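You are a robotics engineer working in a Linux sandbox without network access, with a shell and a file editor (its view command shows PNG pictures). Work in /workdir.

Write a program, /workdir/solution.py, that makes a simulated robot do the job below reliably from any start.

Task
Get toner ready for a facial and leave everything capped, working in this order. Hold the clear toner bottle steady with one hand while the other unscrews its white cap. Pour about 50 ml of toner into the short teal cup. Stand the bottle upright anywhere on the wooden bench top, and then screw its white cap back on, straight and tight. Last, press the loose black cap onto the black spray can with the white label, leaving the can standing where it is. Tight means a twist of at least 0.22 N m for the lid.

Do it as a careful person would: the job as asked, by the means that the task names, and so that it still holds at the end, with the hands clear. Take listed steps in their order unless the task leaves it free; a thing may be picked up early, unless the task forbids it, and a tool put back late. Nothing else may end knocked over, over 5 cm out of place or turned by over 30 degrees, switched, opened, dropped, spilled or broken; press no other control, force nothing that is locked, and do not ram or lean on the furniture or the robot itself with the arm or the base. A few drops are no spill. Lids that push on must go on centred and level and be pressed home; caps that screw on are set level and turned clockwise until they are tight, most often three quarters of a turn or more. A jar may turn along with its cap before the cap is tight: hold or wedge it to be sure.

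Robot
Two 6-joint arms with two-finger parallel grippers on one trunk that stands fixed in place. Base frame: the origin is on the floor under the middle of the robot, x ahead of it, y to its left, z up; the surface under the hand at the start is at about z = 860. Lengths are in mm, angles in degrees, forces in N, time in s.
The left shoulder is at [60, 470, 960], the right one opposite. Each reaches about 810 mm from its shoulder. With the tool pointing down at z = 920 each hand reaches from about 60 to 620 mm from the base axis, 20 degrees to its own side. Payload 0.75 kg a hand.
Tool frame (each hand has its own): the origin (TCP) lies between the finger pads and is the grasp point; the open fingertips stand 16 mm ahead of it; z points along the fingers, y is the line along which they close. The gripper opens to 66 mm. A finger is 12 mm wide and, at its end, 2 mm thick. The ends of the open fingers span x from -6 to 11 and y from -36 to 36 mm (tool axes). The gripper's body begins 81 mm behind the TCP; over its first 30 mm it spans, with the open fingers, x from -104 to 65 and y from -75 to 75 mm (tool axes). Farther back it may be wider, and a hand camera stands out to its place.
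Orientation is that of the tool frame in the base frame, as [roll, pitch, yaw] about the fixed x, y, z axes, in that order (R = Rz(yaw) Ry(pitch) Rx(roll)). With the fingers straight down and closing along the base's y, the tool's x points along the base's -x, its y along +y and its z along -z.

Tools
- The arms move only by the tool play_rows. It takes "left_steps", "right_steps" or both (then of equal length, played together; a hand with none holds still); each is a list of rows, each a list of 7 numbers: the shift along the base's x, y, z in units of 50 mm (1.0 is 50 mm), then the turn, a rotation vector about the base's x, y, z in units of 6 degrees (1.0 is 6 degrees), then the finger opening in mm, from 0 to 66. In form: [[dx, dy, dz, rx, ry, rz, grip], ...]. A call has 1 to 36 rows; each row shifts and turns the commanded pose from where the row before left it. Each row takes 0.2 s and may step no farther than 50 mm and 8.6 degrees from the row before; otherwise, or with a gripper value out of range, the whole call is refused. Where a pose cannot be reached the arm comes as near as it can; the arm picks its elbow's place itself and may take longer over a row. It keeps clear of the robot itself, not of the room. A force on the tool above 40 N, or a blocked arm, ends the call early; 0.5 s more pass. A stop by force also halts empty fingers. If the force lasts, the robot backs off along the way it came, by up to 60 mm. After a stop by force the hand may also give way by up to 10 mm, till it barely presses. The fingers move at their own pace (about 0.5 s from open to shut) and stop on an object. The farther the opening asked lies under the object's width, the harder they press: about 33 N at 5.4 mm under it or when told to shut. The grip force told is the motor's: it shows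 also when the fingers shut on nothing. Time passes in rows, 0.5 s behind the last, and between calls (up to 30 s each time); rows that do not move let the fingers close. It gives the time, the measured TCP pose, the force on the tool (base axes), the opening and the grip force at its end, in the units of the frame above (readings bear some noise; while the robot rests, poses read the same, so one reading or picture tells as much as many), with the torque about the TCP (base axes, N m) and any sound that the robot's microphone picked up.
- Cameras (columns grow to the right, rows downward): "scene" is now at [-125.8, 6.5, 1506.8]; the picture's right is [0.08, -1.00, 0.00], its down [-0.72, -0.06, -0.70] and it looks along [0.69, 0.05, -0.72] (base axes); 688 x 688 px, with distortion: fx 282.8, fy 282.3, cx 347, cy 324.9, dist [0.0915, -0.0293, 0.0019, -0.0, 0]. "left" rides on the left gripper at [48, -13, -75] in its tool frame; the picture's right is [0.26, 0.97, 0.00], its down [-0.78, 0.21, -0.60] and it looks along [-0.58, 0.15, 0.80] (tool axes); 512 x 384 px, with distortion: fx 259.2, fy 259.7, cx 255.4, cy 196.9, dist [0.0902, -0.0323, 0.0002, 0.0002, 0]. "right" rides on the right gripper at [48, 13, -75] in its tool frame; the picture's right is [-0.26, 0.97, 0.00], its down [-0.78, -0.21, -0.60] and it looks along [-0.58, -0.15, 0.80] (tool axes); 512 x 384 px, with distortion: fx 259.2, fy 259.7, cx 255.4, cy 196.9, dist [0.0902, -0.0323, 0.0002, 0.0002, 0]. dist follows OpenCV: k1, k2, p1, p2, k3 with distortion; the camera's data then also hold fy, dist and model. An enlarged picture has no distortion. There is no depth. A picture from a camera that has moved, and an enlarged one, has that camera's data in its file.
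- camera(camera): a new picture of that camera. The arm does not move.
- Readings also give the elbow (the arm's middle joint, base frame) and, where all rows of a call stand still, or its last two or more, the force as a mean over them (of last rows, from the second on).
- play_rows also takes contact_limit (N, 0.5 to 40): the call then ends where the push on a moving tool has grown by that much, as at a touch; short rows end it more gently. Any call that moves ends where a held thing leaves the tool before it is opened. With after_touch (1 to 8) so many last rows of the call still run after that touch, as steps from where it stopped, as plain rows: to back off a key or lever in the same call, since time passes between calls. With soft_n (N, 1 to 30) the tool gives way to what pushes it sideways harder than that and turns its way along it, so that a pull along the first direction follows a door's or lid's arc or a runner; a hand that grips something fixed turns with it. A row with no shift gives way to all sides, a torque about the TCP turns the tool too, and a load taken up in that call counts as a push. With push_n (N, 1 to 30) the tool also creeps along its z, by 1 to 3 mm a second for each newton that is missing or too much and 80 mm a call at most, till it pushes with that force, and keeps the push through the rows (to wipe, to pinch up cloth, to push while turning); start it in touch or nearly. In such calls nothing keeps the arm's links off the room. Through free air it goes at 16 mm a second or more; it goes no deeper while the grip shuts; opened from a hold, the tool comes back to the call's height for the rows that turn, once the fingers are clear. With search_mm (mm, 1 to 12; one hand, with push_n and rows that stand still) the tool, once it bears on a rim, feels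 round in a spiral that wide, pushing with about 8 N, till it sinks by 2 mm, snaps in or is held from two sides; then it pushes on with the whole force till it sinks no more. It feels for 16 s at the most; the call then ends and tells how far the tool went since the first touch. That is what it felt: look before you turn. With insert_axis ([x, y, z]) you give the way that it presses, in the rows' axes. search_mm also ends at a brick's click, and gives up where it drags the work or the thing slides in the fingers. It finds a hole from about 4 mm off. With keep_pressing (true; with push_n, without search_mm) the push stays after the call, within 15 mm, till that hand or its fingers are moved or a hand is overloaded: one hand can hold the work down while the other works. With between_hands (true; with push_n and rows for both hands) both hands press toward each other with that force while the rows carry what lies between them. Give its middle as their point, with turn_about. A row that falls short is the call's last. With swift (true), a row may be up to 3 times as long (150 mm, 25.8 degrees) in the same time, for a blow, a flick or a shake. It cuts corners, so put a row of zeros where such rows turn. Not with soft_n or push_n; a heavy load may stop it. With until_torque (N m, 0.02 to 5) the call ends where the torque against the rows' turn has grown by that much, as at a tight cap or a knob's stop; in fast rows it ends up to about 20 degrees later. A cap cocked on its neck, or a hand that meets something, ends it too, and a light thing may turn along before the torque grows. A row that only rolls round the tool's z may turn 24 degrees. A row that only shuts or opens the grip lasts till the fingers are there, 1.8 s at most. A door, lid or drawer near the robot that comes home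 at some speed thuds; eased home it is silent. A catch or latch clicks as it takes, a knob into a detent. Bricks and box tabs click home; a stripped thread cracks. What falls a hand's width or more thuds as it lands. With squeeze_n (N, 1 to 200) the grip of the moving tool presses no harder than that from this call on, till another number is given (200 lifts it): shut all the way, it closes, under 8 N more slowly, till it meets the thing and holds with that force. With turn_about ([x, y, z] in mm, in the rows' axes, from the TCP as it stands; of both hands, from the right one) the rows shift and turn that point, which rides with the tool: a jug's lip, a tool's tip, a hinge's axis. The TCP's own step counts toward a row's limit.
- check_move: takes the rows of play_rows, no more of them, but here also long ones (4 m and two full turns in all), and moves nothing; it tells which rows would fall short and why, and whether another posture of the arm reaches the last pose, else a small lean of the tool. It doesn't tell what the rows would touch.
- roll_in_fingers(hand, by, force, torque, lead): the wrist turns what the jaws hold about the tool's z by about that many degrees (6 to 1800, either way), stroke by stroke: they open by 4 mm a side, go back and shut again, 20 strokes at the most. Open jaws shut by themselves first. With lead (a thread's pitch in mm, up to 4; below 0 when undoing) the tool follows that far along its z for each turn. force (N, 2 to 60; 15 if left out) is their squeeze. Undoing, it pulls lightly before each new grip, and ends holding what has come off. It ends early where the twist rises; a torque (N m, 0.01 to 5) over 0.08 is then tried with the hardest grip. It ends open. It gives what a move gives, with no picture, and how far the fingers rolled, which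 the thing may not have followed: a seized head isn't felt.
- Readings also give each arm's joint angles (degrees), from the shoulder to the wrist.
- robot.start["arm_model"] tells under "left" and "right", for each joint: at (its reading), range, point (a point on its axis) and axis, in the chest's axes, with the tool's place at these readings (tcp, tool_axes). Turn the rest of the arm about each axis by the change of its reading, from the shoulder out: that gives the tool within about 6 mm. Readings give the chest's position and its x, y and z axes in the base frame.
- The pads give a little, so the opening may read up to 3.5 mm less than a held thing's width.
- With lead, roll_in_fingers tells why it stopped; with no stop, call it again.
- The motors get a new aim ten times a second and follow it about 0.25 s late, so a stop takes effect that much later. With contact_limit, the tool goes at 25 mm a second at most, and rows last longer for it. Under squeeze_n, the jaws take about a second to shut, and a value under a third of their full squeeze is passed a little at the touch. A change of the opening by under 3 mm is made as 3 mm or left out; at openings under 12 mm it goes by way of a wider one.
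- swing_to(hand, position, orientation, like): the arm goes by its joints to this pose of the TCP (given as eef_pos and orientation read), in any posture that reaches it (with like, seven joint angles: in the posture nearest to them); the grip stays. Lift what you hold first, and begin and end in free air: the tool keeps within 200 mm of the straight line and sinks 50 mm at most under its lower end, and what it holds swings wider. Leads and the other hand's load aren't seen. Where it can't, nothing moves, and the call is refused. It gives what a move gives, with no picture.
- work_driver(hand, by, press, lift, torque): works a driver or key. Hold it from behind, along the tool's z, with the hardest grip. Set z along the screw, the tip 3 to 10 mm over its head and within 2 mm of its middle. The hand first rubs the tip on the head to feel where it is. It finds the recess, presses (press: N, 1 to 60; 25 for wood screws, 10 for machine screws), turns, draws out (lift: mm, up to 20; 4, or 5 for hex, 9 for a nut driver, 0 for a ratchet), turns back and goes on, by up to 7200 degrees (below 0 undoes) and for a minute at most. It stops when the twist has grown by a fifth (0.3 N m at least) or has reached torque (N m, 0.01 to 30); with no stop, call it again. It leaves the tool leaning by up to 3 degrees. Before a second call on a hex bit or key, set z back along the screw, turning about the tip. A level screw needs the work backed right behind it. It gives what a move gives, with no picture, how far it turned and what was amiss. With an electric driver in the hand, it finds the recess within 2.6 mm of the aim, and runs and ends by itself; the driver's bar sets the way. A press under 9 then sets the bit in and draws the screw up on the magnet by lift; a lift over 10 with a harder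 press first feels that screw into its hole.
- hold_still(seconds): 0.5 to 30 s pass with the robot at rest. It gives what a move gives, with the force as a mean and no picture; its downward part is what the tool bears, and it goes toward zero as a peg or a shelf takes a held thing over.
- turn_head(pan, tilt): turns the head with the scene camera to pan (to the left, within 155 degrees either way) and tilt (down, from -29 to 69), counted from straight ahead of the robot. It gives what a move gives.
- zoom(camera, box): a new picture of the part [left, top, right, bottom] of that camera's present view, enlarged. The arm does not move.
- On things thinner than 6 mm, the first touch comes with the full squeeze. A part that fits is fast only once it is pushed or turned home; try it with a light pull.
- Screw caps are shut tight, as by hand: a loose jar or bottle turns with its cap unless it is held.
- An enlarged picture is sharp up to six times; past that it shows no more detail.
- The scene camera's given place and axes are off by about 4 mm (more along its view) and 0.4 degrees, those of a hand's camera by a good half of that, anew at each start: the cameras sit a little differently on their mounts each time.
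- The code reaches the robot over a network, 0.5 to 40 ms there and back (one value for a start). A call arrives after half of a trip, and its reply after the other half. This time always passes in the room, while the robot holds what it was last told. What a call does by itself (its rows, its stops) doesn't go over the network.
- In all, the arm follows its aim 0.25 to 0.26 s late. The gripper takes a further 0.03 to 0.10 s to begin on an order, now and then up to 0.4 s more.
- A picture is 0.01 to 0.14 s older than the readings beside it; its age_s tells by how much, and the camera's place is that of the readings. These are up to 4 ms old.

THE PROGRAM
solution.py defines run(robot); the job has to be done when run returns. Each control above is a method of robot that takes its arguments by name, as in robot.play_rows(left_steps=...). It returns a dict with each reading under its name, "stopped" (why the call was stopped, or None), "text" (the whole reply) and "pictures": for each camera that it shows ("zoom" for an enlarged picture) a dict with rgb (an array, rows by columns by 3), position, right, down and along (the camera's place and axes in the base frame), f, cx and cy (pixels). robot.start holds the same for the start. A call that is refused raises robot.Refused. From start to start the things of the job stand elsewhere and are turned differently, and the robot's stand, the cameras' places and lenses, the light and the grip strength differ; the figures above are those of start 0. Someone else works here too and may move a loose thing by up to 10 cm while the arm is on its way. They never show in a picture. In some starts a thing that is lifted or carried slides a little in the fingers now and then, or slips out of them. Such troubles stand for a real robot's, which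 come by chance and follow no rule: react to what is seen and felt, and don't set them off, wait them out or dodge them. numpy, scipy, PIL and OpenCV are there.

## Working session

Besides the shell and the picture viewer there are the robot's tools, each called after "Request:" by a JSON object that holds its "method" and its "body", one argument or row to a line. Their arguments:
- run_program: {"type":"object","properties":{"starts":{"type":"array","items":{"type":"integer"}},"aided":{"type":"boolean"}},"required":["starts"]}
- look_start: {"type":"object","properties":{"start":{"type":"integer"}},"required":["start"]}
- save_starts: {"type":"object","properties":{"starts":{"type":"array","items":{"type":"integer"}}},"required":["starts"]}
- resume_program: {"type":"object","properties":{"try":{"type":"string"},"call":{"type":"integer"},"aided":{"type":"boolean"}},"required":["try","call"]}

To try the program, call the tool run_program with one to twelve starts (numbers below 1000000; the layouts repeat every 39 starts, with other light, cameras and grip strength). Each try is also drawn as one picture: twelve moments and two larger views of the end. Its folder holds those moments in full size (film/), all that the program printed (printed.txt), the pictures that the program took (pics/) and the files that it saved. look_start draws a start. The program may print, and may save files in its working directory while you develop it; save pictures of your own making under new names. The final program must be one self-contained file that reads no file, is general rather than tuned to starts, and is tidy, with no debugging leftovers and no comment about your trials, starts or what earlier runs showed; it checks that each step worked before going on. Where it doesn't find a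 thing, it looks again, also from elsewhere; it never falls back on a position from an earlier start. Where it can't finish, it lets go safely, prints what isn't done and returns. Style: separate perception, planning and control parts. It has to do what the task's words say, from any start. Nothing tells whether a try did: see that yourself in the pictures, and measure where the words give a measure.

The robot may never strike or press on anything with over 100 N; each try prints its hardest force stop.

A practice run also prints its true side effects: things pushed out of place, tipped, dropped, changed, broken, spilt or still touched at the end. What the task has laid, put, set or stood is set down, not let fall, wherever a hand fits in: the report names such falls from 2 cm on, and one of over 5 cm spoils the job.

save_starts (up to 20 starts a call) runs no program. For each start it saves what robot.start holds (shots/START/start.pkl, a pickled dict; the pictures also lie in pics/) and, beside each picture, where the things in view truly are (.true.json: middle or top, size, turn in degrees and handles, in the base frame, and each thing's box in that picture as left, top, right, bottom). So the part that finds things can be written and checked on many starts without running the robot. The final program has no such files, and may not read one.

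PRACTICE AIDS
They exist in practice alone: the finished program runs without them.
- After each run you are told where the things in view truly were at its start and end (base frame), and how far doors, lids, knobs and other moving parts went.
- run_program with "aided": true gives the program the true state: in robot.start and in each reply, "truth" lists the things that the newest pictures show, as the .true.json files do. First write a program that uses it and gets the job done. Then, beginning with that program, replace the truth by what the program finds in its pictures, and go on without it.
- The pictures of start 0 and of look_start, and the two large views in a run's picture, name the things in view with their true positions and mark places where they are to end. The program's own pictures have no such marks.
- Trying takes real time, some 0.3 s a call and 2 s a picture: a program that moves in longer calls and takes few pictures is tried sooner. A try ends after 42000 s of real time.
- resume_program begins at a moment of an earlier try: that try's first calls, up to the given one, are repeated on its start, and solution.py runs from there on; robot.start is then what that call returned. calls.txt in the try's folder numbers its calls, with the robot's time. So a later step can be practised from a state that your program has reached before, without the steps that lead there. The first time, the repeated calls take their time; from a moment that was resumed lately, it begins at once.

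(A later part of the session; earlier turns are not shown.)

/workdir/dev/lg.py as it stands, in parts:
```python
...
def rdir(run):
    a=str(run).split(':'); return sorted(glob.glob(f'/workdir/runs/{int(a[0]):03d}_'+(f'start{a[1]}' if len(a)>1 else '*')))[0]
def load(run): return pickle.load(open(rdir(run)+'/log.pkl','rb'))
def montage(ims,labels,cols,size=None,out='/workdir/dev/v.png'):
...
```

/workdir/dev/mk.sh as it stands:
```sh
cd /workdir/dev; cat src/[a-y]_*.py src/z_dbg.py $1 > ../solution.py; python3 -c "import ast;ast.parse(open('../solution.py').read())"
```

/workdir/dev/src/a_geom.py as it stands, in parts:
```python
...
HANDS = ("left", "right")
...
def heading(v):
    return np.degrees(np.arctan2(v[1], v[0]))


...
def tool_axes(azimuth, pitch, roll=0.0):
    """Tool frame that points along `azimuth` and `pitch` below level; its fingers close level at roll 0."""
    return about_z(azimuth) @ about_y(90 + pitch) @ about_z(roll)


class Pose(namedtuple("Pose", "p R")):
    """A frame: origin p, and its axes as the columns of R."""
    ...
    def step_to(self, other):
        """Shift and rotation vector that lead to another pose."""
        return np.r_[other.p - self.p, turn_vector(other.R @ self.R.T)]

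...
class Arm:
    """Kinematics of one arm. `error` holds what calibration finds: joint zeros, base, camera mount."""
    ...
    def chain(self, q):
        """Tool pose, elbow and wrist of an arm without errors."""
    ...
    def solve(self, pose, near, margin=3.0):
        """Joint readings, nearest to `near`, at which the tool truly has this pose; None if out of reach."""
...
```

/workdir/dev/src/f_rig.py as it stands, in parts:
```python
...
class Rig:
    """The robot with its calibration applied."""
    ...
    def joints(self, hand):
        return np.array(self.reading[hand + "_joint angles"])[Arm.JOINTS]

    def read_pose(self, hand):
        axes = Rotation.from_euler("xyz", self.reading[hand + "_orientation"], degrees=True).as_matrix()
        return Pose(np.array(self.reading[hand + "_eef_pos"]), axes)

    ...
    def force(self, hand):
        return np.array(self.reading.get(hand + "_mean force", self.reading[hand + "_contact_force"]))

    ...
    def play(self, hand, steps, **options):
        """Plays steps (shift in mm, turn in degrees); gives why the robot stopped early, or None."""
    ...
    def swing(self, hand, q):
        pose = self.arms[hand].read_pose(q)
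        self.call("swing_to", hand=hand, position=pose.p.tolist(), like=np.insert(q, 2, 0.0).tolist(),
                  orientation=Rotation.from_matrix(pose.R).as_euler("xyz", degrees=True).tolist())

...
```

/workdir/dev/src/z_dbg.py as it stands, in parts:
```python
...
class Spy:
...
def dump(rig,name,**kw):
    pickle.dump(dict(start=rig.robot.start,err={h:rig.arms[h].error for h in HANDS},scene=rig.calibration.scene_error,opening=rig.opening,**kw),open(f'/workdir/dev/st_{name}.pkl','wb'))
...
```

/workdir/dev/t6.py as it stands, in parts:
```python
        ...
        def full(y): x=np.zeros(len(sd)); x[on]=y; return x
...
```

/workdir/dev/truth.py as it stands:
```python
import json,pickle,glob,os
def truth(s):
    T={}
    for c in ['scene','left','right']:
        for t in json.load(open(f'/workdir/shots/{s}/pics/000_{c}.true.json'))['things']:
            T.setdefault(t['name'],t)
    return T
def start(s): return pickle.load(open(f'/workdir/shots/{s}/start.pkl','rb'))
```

```bash
cd /workdir/dev; cat > e5.py <<'E'
def run(robot):
    spy=Spy(robot); rig=Rig(spy); spy.rig=rig; rec=[]
    for h in HANDS:
        a=rig.arms[h]; rig.swing(h,a.solve(Pose(np.array([230,a.side*560.,1150]),tool_axes(0,90)),np.array([0,0,80,0,100,0])))
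    for h in HANDS:
        a=rig.arms[h]; s=a.side
        for k,(x,y,z,daz,pitch,roll) in enumerate([(330,60,1080,0,90,0),(300,330,1090,0,90,-60),(400,60,1120,0,5,0),(400,330,1120,10,5,80)]):
            p=np.array([x,y*s,z]); R=tool_axes(heading(p-a.shoulder)+daz*s,pitch,roll*s)
            q=a.solve(Pose(p,R),np.array([45,0,100,0,60 if pitch>40 else -30,roll]))
            rig.swing(h,q); cmd=q.copy(); w=np.array([1,-1,-1,1,1,1.])
            def note(): r=rig.reading; rec.append(dict(h=h,k=k,cmd=cmd.copy(),q=a.solve(rig.read_pose(h),rig.joints(h)),qr=rig.joints(h),F=rig.force(h),T=np.array(r[h+'_torque']),t=r['t']))
            note()
            for dq in [0]+[.3]*9+[0,0]+[-.3]*14+[0,0]+[3,0,-3,0,.6,0,0]:
                new=cmd+dq*w; rig.play(h,[a.read_pose(cmd).step_to(a.read_pose(new))]); cmd=new; note()
        rig.swing(h,a.solve(Pose(np.array([230,a.side*560.,1150]),tool_axes(0,90)),np.array([0,0,80,0,100,0])))
    pickle.dump(rec,open('rec.pkl','wb'))
E
sh mk.sh e5.py
```

```text
(no output)
```

Request:
{"method": "run_program", "body": {
  "starts": [0,3],
  "aided": true
}}

```text
start 0: the program crashed; ended at 28 s after 32 calls; force stops 0; side effects: none; picture: runs/008_start0/film.png
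truly, at the start (base frame, mm): toner bottle middle [351.0, 89.0, 929.0], turned -66.0 degrees; mixing cup middle [410.0, 291.0, 895.0], turned -123.0 degrees; care bench top top [660.0, 70.0, 860.0], turned -90.0 degrees; deodorant can middle [512.0, -11.0, 921.0], turned 147.0 degrees; lid middle [351.0, 89.0, 992.0], turned -66.0 degrees; deodorant can cap middle [380.0, -200.0, 884.0], turned -90.0 degrees; measuring jug middle [596.0, 123.0, 920.0], turned -80.0 degrees; rinsing beaker middle [610.0, -20.0, 910.0], turned -90.0 degrees; battery middle [650.0, 169.0, 885.0], turned -90.0 degrees; battery middle [650.0, 201.0, 885.0], turned -90.0 degrees; wax spatula middle [600.0, -165.0, 861.0], turned -94.0 degrees; battery middle [650.0, 233.0, 885.0], turned -90.0 degrees; battery middle [650.0, 265.0, 885.0], turned -90.0 degrees
truly, at the end (base frame, mm): toner bottle middle [351.0, 89.0, 929.0], turned -66.0 degrees; mixing cup middle [410.0, 291.0, 895.0], turned -123.0 degrees; deodorant can middle [512.0, -11.0, 921.0], turned 147.0 degrees; lid middle [351.0, 89.0, 992.0], turned -66.0 degrees; measuring jug middle [596.0, 123.0, 920.0], turned -80.0 degrees; deodorant can cap middle [380.0, -200.0, 884.0], turned -90.0 degrees; rinsing beaker middle [610.0, -20.0, 910.0], turned -90.0 degrees; battery middle [650.0, 169.0, 885.0], turned -90.0 degrees; battery middle [650.0, 201.0, 885.0], turned -90.0 degrees; battery middle [650.0, 233.0, 885.0], turned -90.0 degrees; wax spatula middle [600.0, -165.0, 861.0], turned -94.0 degrees; battery middle [650.0, 265.0, 885.0], turned -90.0 degrees; wax pot middle [692.0, -56.0, 898.0], turned -110.0 degrees; cleaning sponge middle [545.0, -730.0, 877.0]
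Traceback (most recent call last):
  File "solution.py", line 777, in run
    new=cmd+dq*w; rig.play(h,[a.read_pose(cmd).step_to(a.read_pose(new))]); cmd=new; note()
                  ~~~~~~~~^^^^^^^^^^^^^^^^^^^^^^^^^^^^^^^^^^^^^^^^^^^^^^^^
  File "solution.py", line 648, in play
    stopped = self.call("play_rows", **{hand + "_steps": rows[first:first + 36]}, **options)["stopped"]
              ~~~~~~~~~^^^^^^^^^^^^^^^^^^^^^^^^^^^^^^^^^^^^^^^^^^^^^^^^^^^^^^^^^^^^^^^^^^^^^
  File "solution.py", line 641, in call
    self.reading = getattr(self.robot, control)(**arguments)
                   ~~~~~~~~~~~~~~~~~~~~~~~~~~~~^^^^^^^^^^^^^
  File "solution.py", line 738, in g
    s.n+=1; r=f(**kw)
              ~^^^^^^
Refused: row 1 steps farther than a row can; nothing moved

start 3: the program crashed; ended at 28 s after 32 calls; force stops 0; side effects: none; picture: runs/008_start3/film.png
truly, at the start (base frame, mm): toner bottle middle [382.0, 18.0, 929.0], turned 23.0 degrees; mixing cup middle [545.0, 415.0, 895.0], turned -74.0 degrees; care bench top top [660.0, 120.0, 860.0], turned -90.0 degrees; deodorant can middle [456.0, -57.0, 921.0], turned 162.0 degrees; lid middle [382.0, 18.0, 992.0], turned 23.0 degrees; deodorant can cap middle [380.0, -150.0, 884.0], turned -90.0 degrees; measuring jug middle [596.0, 173.0, 920.0], turned -80.0 degrees; rinsing beaker middle [610.0, 30.0, 910.0], turned -90.0 degrees; wax spatula middle [600.0, -115.0, 861.0], turned -94.0 degrees; battery middle [650.0, 219.0, 885.0], turned -90.0 degrees; battery middle [650.0, 251.0, 885.0], turned -90.0 degrees; battery middle [650.0, 283.0, 885.0], turned -90.0 degrees; battery middle [650.0, 315.0, 885.0], turned -90.0 degrees
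truly, at the end (base frame, mm): toner bottle middle [382.0, 18.0, 929.0], turned 23.0 degrees; mixing cup middle [545.0, 415.0, 895.0], turned -74.0 degrees; deodorant can middle [456.0, -57.0, 921.0], turned 162.0 degrees; lid middle [382.0, 18.0, 992.0], turned 23.0 degrees; deodorant can cap middle [380.0, -150.0, 884.0], turned -90.0 degrees; measuring jug middle [596.0, 173.0, 920.0], turned -80.0 degrees; rinsing beaker middle [610.0, 30.0, 910.0], turned -90.0 degrees; wax spatula middle [600.0, -115.0, 861.0], turned -94.0 degrees; battery middle [650.0, 219.0, 885.0], turned -90.0 degrees; wax pot middle [692.0, -6.0, 898.0], turned -110.0 degrees; battery middle [650.0, 251.0, 885.0], turned -90.0 degrees; battery middle [650.0, 283.0, 885.0], turned -90.0 degrees; blush brush middle [639.0, -194.0, 874.0], turned -85.0 degrees; cleaning sponge middle [545.0, -680.0, 877.0]; battery middle [650.0, 315.0, 885.0], turned -90.0 degrees
Traceback (most recent call last):
  File "solution.py", line 777, in run
    new=cmd+dq*w; rig.play(h,[a.read_pose(cmd).step_to(a.read_pose(new))]); cmd=new; note()
                  ~~~~~~~~^^^^^^^^^^^^^^^^^^^^^^^^^^^^^^^^^^^^^^^^^^^^^^^^
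  File "solution.py", line 648, in play
    stopped = self.call("play_rows", **{hand + "_steps": rows[first:first + 36]}, **options)["stopped"]
              ~~~~~~~~~^^^^^^^^^^^^^^^^^^^^^^^^^^^^^^^^^^^^^^^^^^^^^^^^^^^^^^^^^^^^^^^^^^^^^
  File "solution.py", line 641, in call
    self.reading = getattr(self.robot, control)(**arguments)
                   ~~~~~~~~~~~~~~~~~~~~~~~~~~~~^^^^^^^^^^^^^
  File "solution.py", line 738, in g
    s.n+=1; r=f(**kw)
              ~^^^^^^
Refused: row 1 steps farther than a row can; nothing moved
```

```bash
cd /workdir/dev; sed -i 's/\[3,0,-3,0,.6,0,0\]/[1.5,1.5,0,-1.5,-1.5,0,.6,0,0]/' e5.py; sh mk.sh e5.py
```

```text
(no output)
```

Request:
{"method": "run_program", "body": {
  "starts": [0,3],
  "aided": true
}}

```text
start 0: the program ran to its end; ended at 250 s after 308 calls; force stops 0; side effects: none; picture: runs/009_start0/film.png
truly, at the start (base frame, mm): toner bottle middle [351.0, 89.0, 929.0], turned -66.0 degrees; mixing cup middle [410.0, 291.0, 895.0], turned -123.0 degrees; care bench top top [660.0, 70.0, 860.0], turned -90.0 degrees; deodorant can middle [512.0, -11.0, 921.0], turned 147.0 degrees; lid middle [351.0, 89.0, 992.0], turned -66.0 degrees; deodorant can cap middle [380.0, -200.0, 884.0], turned -90.0 degrees; measuring jug middle [596.0, 123.0, 920.0], turned -80.0 degrees; rinsing beaker middle [610.0, -20.0, 910.0], turned -90.0 degrees; battery middle [650.0, 169.0, 885.0], turned -90.0 degrees; battery middle [650.0, 201.0, 885.0], turned -90.0 degrees; wax spatula middle [600.0, -165.0, 861.0], turned -94.0 degrees; battery middle [650.0, 233.0, 885.0], turned -90.0 degrees; battery middle [650.0, 265.0, 885.0], turned -90.0 degrees
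truly, at the end (base frame, mm): toner bottle middle [351.0, 89.0, 929.0], turned -66.0 degrees; mixing cup middle [410.0, 291.0, 895.0], turned -123.0 degrees; deodorant can middle [512.0, -11.0, 921.0], turned 147.0 degrees; cleaning sponge middle [545.0, -730.0, 877.0]; open tin of wood wax middle [540.0, 735.0, 871.0], turned -90.0 degrees
truly, parts that move: battery tester switch turns from -7 (shut) to 7 (open) degrees: -7 at the start, -7 to -7 on the way, -7 at the end; right bench top drawer slides from 0 (shut) to 343 (open) mm: 0 at the start, 0 to 0 on the way, 0 at the end

start 3: the program ran to its end; ended at 249 s after 308 calls; force stops 0; side effects: none; picture: runs/009_start3/film.png
truly, at the start (base frame, mm): toner bottle middle [382.0, 18.0, 929.0], turned 23.0 degrees; mixing cup middle [545.0, 415.0, 895.0], turned -74.0 degrees; care bench top top [660.0, 120.0, 860.0], turned -90.0 degrees; deodorant can middle [456.0, -57.0, 921.0], turned 162.0 degrees; lid middle [382.0, 18.0, 992.0], turned 23.0 degrees; deodorant can cap middle [380.0, -150.0, 884.0], turned -90.0 degrees; measuring jug middle [596.0, 173.0, 920.0], turned -80.0 degrees; rinsing beaker middle [610.0, 30.0, 910.0], turned -90.0 degrees; wax spatula middle [600.0, -115.0, 861.0], turned -94.0 degrees; battery middle [650.0, 219.0, 885.0], turned -90.0 degrees; battery middle [650.0, 251.0, 885.0], turned -90.0 degrees; battery middle [650.0, 283.0, 885.0], turned -90.0 degrees; battery middle [650.0, 315.0, 885.0], turned -90.0 degrees
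truly, at the end (base frame, mm): toner bottle middle [382.0, 18.0, 929.0], turned 23.0 degrees; mixing cup middle [545.0, 415.0, 895.0], turned -74.0 degrees; deodorant can middle [456.0, -57.0, 921.0], turned 162.0 degrees; cleaning sponge middle [545.0, -680.0, 877.0]
truly, parts that move: battery tester switch turns from -7 (shut) to 7 (open) degrees: -7 at the start, -7 to -7 on the way, -7 at the end; wax warmer dial turns from 0 (shut) to 180 (open) degrees: 0 at the start, 0 to 0 on the way, 0 at the end; right bench top drawer slides from 0 (shut) to 343 (open) mm: 0 at the start, 0 to 0 on the way, 0 at the end
```

```bash
cd /workdir/dev; python3 -c "import matplotlib" 2>&1; cat > t13.py <<'E'
from dv import *
from truth import start
st=start(0); arms={h:Arm(st,h) for h in HANDS}
def jac(a,q):
    P=a.read_pose(q); return np.array([P.step_to(a.read_pose(q+np.eye(6)[j]*.01))/.01 for j in range(6)]).T
im=np.full((8*130,6*300,3),255,np.uint8)
for ri,run in enumerate(('9:0','9:3')):
    rec=pickle.load(open(rdir(run)+'/rec.pkl','rb'))
    for hi,h in enumerate(HANDS):
        a=arms[h]
        for k in range(4):
            R=[r for r in rec if r['h']==h and r['k']==k]
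            off=np.array([r['cmd']-r['qr'] for r in R]); tau=np.array([(jac(a,r['qr'])*np.array([[.0573]*3+[1]*3]).T).T@np.r_[r['F'],r['T']] for r in R])
            for j in range(6):
                y0=(hi*4+k)*130+65; im[y0,j*300:j*300+290]=180
                if ri==0 or 1:
                    cv2.polylines(im,[np.c_[j*300+np.arange(len(R))*7.5,y0-off[:,j]*35].astype(np.int32)],False,(255,0,0) if ri==0 else (255,160,0))
                    cv2.polylines(im,[np.c_[j*300+np.arange(len(R))*7.5,y0+tau[:,j]*[30,10,12,70,70,70][j]].astype(np.int32)],False,(0,0,255) if ri==0 else (0,180,255))
            if ri==0:
                f=[np.polyfit(-tau[:,j],off[:,j],1) for j in range(6)]; print(h,k,'deg/Nm',np.array(f)[:,0],'bias',np.array(f)[:,1],'max',off.max(0),'min',off.min(0))
montage([im],[''],1)
E
python3 t13.py
```

```text
Traceback (most recent call last):
  File "<string>", line 1, in <module>
    import matplotlib
ModuleNotFoundError: No module named 'matplotlib'
left 0 deg/Nm [ 0.24  0.07  0.07  0.59 -0.01  0.63] bias [-0.1  -1.11 -0.31  0.07 -0.09 -0.04] max [0.14 0.26 1.22 0.4  0.52 0.4 ] min [-0.56 -2.64 -1.38 -0.3  -1.08 -0.6 ]
left 1 deg/Nm [0.27 0.5  0.13 0.42 0.19 2.42] bias [ 0.06 -0.58 -0.3   0.02 -0.21  0.07] max [0.38 0.54 0.36 0.4  0.4  0.5 ] min [-0.22 -1.66 -1.14 -0.4  -0.6  -0.3 ]
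left 2 deg/Nm [ 0.18  0.24  0.13 -0.76 -0.2   2.9 ] bias [-0.01 -0.73 -0.37 -0.02 -0.39  0.02] max [0.64 0.2  0.2  1.7  0.3  1.2 ] min [-0.36 -2.   -1.1  -1.3  -1.2  -1.2 ]
left 3 deg/Nm [0.11 0.27 0.15 0.38 0.16 3.38] bias [ 0.   -0.39 -0.37 -0.31  0.05  0.28] max [0.46 0.28 0.11 0.74 0.72 1.58] min [-0.74 -1.32 -0.99 -1.96 -0.38 -0.82]
right 0 deg/Nm [0.41 0.18 0.   0.46 0.   0.88] bias [-0.06 -1.36 -0.06 -0.05 -0.2   0.02] max [ 0.29 -0.11  0.84  0.3   0.17  0.3 ] min [-0.31 -3.01 -0.66 -0.4  -0.93 -0.3 ]
right 1 deg/Nm [0.14 0.46 0.13 0.68 0.03 1.54] bias [-0.04 -0.56 -0.39 -0.05  0.01  0.07] max [0.19 0.15 0.06 0.3  0.4  0.4 ] min [-0.41 -1.65 -0.84 -0.5  -0.3  -0.3 ]
right 2 deg/Nm [ 0.21  0.22  0.13  0.71 -0.13 -1.21] bias [-0.13 -0.78 -0.24 -0.22 -0.45  0.17] max [ 0.29 -0.03  0.54  1.4   0.19  1.6 ] min [-0.71 -1.93 -0.96 -2.1  -1.01 -1.3 ]
right 3 deg/Nm [-0.09  0.27  0.15  0.45  0.11  4.08] bias [-0.26 -0.35 -0.42 -0.42 -0.09  0.37] max [0.2  0.4  0.1  0.83 0.53 1.59] min [-0.7  -1.3  -1.1  -1.47 -0.57 -1.01]
```

View /workdir/dev/v.png

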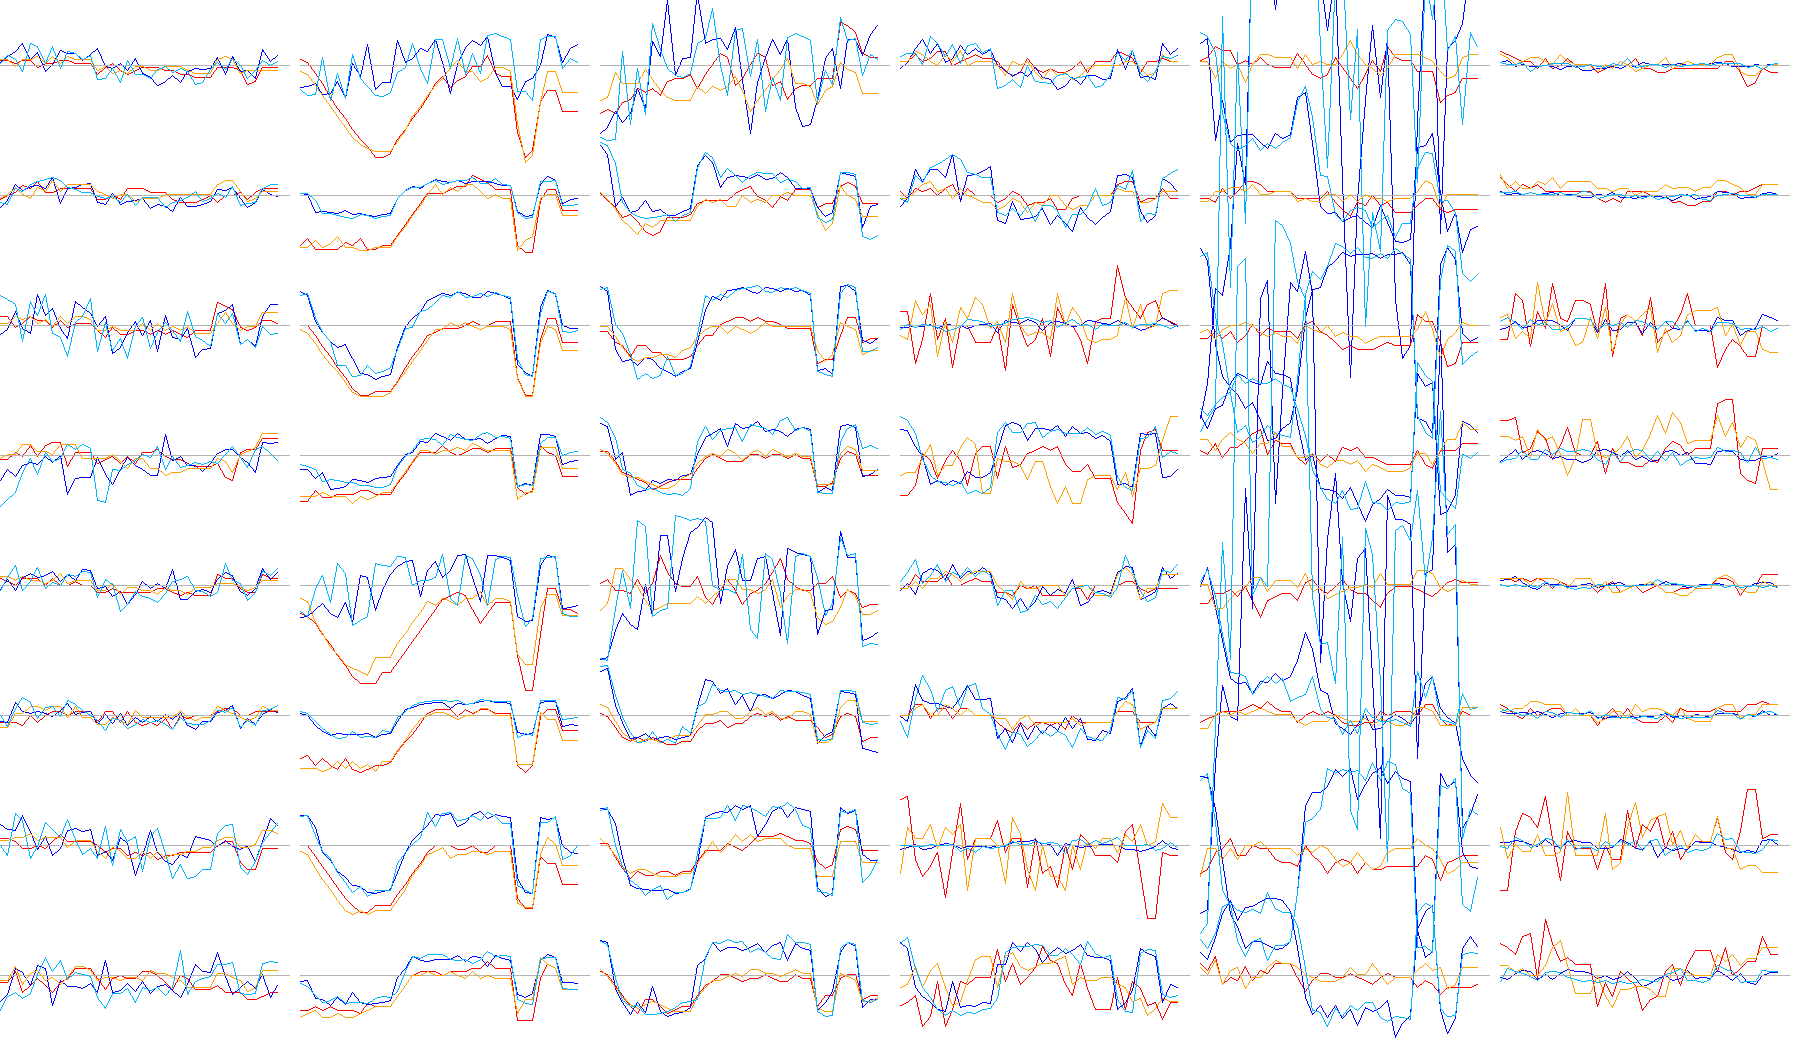

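```bash
cd /workdir/dev; cat > t14.py <<'E'
from dv import *
from truth import start
st=start(0); arms={h:Arm(st,h) for h in HANDS}
def grav(a,q):
    def U(q):
        P,e,w=a.chain(q); return 9.81e-3*(.8*(.7*e[2])+.33*(e[2]*.65+w[2]*.35)+.41*(e[2]*.17+w[2]*.83)+.67*(w[2]+95*P.R[2,2]-10*P.R[2,0]))
    return np.array([(U(q)-U(q+np.eye(6)[j]*.01))/np.radians(.01) for j in range(6)])
for run in ('9:0','9:3'):
    rec=pickle.load(open(rdir(run)+'/rec.pkl','rb'))
    for h in HANDS:
        a=arms[h]
        for k in range(4):
            R=[r for r in rec if r['h']==h and r['k']==k]; off=np.array([r['cmd']-r['qr'] for r in R]); w=np.array([1,-1,-1,1,1,1.])
            A=off[[9,10,11,30,31]].mean(0); B=off[[24,25,26,33,34]].mean(0)
            print(h[0],k,'g',grav(a,R[0]['qr'])[1:5],'neg',np.where(w<0,A,B),'pos',np.where(w<0,B,A))
R=[r for r in rec if r['h']=='right' and r['k']==1]; a=arms['right']
for r in R[:28]: print(r['cmd']-r['qr'],r['q']-r['qr'],a.read_pose(r['cmd']).step_to(a.read_pose(r['q'])))
E
python3 t14.py | tr -s ' '
```

```text
l 0 g [7.2 3.22 0. 0.05] neg [-0.38 -2.54 -0.4 0.04 -0.22 -0.28] pos [ 0.02 -0.3 -0.02 0.24 -0.1 0.08]
l 1 g [3.07 3.32 0.06 0.02] neg [-0.14 -1.58 -0.48 -0.04 -0.38 -0.1 ] pos [0.1 0.24 0.12 0.2 0.02 0.08]
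l 2 g [ 4.81 3.65 -0. 0.63] neg [-0.2 -1.96 -1. -0.02 -0.8 -0.12] pos [ 0.2 0.1 0.04 0.06 -0.06 0.08]
l 3 g [ 1.78 3.66 0.16 -0.39] neg [-0.08 -1.08 -0.77 0. -0.1 -0.22] pos [-0.32 0.1 0.01 -0.84 0.02 0.8 ]
r 0 g [ 7.25 3.21 -0. 0.05] neg [-0.25 -2.83 0.12 -0.16 -0.13 -0.04] pos [ 0.09 -0.53 0.08 0.12 -0.31 0.06]
r 1 g [3.05 3.32 0.06 0.02] neg [-0.01 -1.51 -0.72 -0.2 -0.06 0.2 ] pos [ 0.11 0.13 -0.06 0.08 0.26 0.04]
r 2 g [ 4.81 3.65 -0. 0.63] neg [-0.41 -1.81 -0.72 -0.82 -0.57 0.56] pos [ 0.09 -0.31 0.34 0.2 -0.35 -0.08]
r 3 g [ 1.76 3.66 0.15 -0.4 ] neg [-0.38 -1.04 -0.84 -0.53 -0.17 0.29] pos [-0.14 0.26 -0.08 -0.31 0.05 0.37]
l 0 g [7.22 3.22 0. 0.05] neg [-0.14 -2.54 -0.87 -0.18 -0.15 -0.1 ] pos [ 0.2 -0.26 -0.17 0.08 0.21 0.14]
l 1 g [3.07 3.32 0.06 0.02] neg [-0.06 -1.41 -0.81 -0.18 -0.07 0.1 ] pos [ 0.34 0.01 -0.03 -0.02 0.19 0.38]
l 2 g [4.82 3.65 0. 0.63] neg [-0.11 -2.04 -0.88 -0.16 -0.32 0. ] pos [ 0.19 -0.08 -0.06 0.46 -0.12 -0.3 ]
l 3 g [ 1.77 3.66 0.15 -0.4 ] neg [-0.2 -1.14 -0.83 -0.68 -0.09 0.52] pos [-0.04 0.18 0.09 -0.4 0.19 0.36]
r 0 g [ 7.23 3.22 -0. 0.05] neg [-0.15 -2.26 -0.76 -0.1 0.02 -0.22] pos [ 0.07 -0.34 -0.32 0.38 0.16 0.16]
r 1 g [3.07 3.32 0.06 0.02] neg [-0.07 -1.44 -0.67 -0.24 -0.23 -0.02] pos [0.05 0.02 0.15 0.18 0.09 0.16]
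r 2 g [4.82 3.65 0. 0.63] neg [-0.13 -1.86 -0.89 -0.12 -0.49 -0.12] pos [ 0.13 -0.08 0.05 -0.1 -0.09 0.14]
r 3 g [ 1.77 3.66 0.15 -0.4 ] neg [-0.34 -0.84 -1.03 -0.5 -0.2 0.24] pos [ 0.08 0.06 -0.01 -0.06 0.28 0.04]
[-0.37 -1.52 0.31 -0. -0.39 0.2 ] [ 0.05 -0.05 0.03 -0.1 -0.02 0.03] [ 1.6 2.9 -5.7 -0.87 1.3 0.58]
[-0.37 -1.52 0.21 -0. -0.39 0.1 ] [ 0.04 -0.12 0.07 -0.1 -0.09 0.03] [ 1.3 2.7 -6.1 -0.87 1.3 0.48]
[ 0.03 -1.52 -0.19 0.2 0.01 0.2 ] [-0.07 0.01 -0.02 0.05 -0.04 0.03] [ 3.18 0.67 -8.32 -0.97 1.35 0.05]
[ 0.03 -1.62 -0.49 0.3 0.11 0.2 ] [-0.02 -0.05 -0.04 -0.01 0.01 0.09] [ 2.89 0.17 -9.94 -1.24 1.49 0.03]
[ 0.23 -1.52 -0.69 -0. 0.01 0.4 ] [-0.06 -0.01 0.03 -0.02 -0.03 0.01] [ 2.05 -0.49 -11.05 -1.15 1.87 0.1 ]
[ 0.23 -1.32 -0.79 0. 0.11 0.4 ] [ 0.03 0.02 -0.05 -0.11 -0.04 0.13] [ 2.04 -0.32 -10.27 -1.09 1.58 0.05]
[ 0.13 -1.52 -0.69 0.3 0.01 0.3 ] [-0.07 -0.06 0.01 0.03 0.02 0.06] [ 2.27 -0.81 -10.69 -1.36 1.71 0.01]
[ 0.23 -1.32 -0.69 0.2 0.11 0.3 ] [ 0.04 -0.04 0.01 -0.03 -0.02 0.02] [ 2.34 -0.56 -9.8 -1.17 1.45 0.05]
[ 0.23 -1.52 -0.79 0. 0.21 0.3 ] [-0.01 -0.09 0.05 0.02 -0.08 0.05] [ 2.54 0.33 -11.21 -1.04 1.68 0. ]
[-0.07 -1.42 -0.69 0.2 0.11 -0. ] [-0.03 -0.02 0.06 -0.07 -0. -0.04] [ 2.08 0.45 -10.62 -1.33 1.57 0.04]
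[ 0.23 -1.62 -0.59 -0. 0.01 0.2 ] [-0.01 0.02 0.03 -0.07 0.01 -0.03] [ 3.06 0.31 -11.02 -1.29 1.85 -0.02]
[-0.07 -1.32 -0.59 -0. 0.01 -0. ] [ 0.03 -0.05 0.07 -0.11 -0.04 0.01] [ 1.46 1.01 -9.52 -1.12 1.53 0.07]
[-0.07 -1.32 -0.59 -0. 0.01 -0. ] [ 0.01 -0.02 -0.01 -0.11 0.02 -0. ] [ 1.56 1.01 -9.22 -1.12 1.53 0.07]
[-0.27 -1.02 -0.29 -0.1 -0.19 -0.2 ] [-0.05 -0.09 0.06 -0.05 -0.05 0.01] [ 0.18 1.55 -6.22 -0.72 1.23 0.02]
[-0.27 -0.72 0.01 -0.1 -0.29 -0.1 ] [-0. -0.03 -0.02 -0.1 -0. 0.1 ] [ 0.04 1.53 -3.11 -0.5 0.8 0.08]
[-0.07 -0.42 0.01 -0.4 -0.19 0.1 ] [-0.03 -0.09 0.02 -0.08 -0.1 0.06] [-0.26 1.34 -1.6 0.04 0.53 0.13]
[-0.17 -0.12 0.11 -0.1 -0.19 0.1 ] [ 0.06 -0.05 0.02 -0.07 -0.01 0.16] [-0.83 0.89 0.11 -0.06 0.16 0.18]
[-0.27 -0.02 0.11 0. -0.19 -0.1 ] [ 0.09 -0.03 0.11 -0.03 -0.06 0.03] [-1.26 1.08 0.03 -0.09 0.09 0.23]
[ 0.13 0.08 -0.09 -0.3 0.01 0.3 ] [ 0.11 -0.03 -0.01 -0.07 -0.03 0.13] [-0.66 0.41 0.14 0.23 0.05 0.17]
[-0.07 0.08 -0.09 -0.2 -0.09 0.1 ] [ 0.01 -0.07 -0. -0. -0.01 -0. ] [-1.31 0.47 0.26 0.16 0.11 0.21]
[-0.07 -0.02 0.11 -0.2 -0.19 0.2 ] [-0. -0.09 0.08 -0.04 0.01 0.04] [-1.12 0.37 0.48 0.09 0.17 0.24]
[-0.07 -0.12 0.21 -0.2 -0.19 0.2 ] [-0.03 0.03 0.05 -0.08 0.01 -0.02] [-0.2 0.6 0.1 0.01 0.22 0.27]
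[-0.07 -0.02 0.01 -0.2 -0.09 0.1 ] [-0.09 0.08 -0.05 -0.07 0.05 -0.01] [-0.24 0.27 -0.18 0.02 0.22 0.09]
[-0.07 -0.02 0.11 -0.1 -0.29 0. ] [ 0.02 -0.01 0.01 -0.1 0. 0.08] [-0.83 0.06 0.44 -0.1 0.18 0.01]
[ 0.13 0.18 -0.09 -0.3 -0.09 0.2 ] [ 0.04 -0.03 0.02 -0.05 0. 0.1 ] [-1.19 -0.2 0.46 0.22 0.12 0.02]
[-0.07 0.18 -0.09 -0.2 -0.19 -0.1 ] [ 0.04 -0.01 -0. 0. -0.02 0.09] [-1.71 0.46 0.47 0.14 0.15 -0.08]
[-0.17 -0.02 0.11 -0.2 -0.29 -0.2 ] [-0.09 -0.02 0.04 -0.05 -0.08 -0.05] [-0.88 0.55 0.39 0.06 0.19 -0.08]
[-0.07 -0.02 0.11 -0.2 -0.29 -0.2 ] [-0.01 -0.03 0.08 -0.05 -0.11 -0.06] [-0.88 0.45 0.19 0.06 0.19 -0.08]
```

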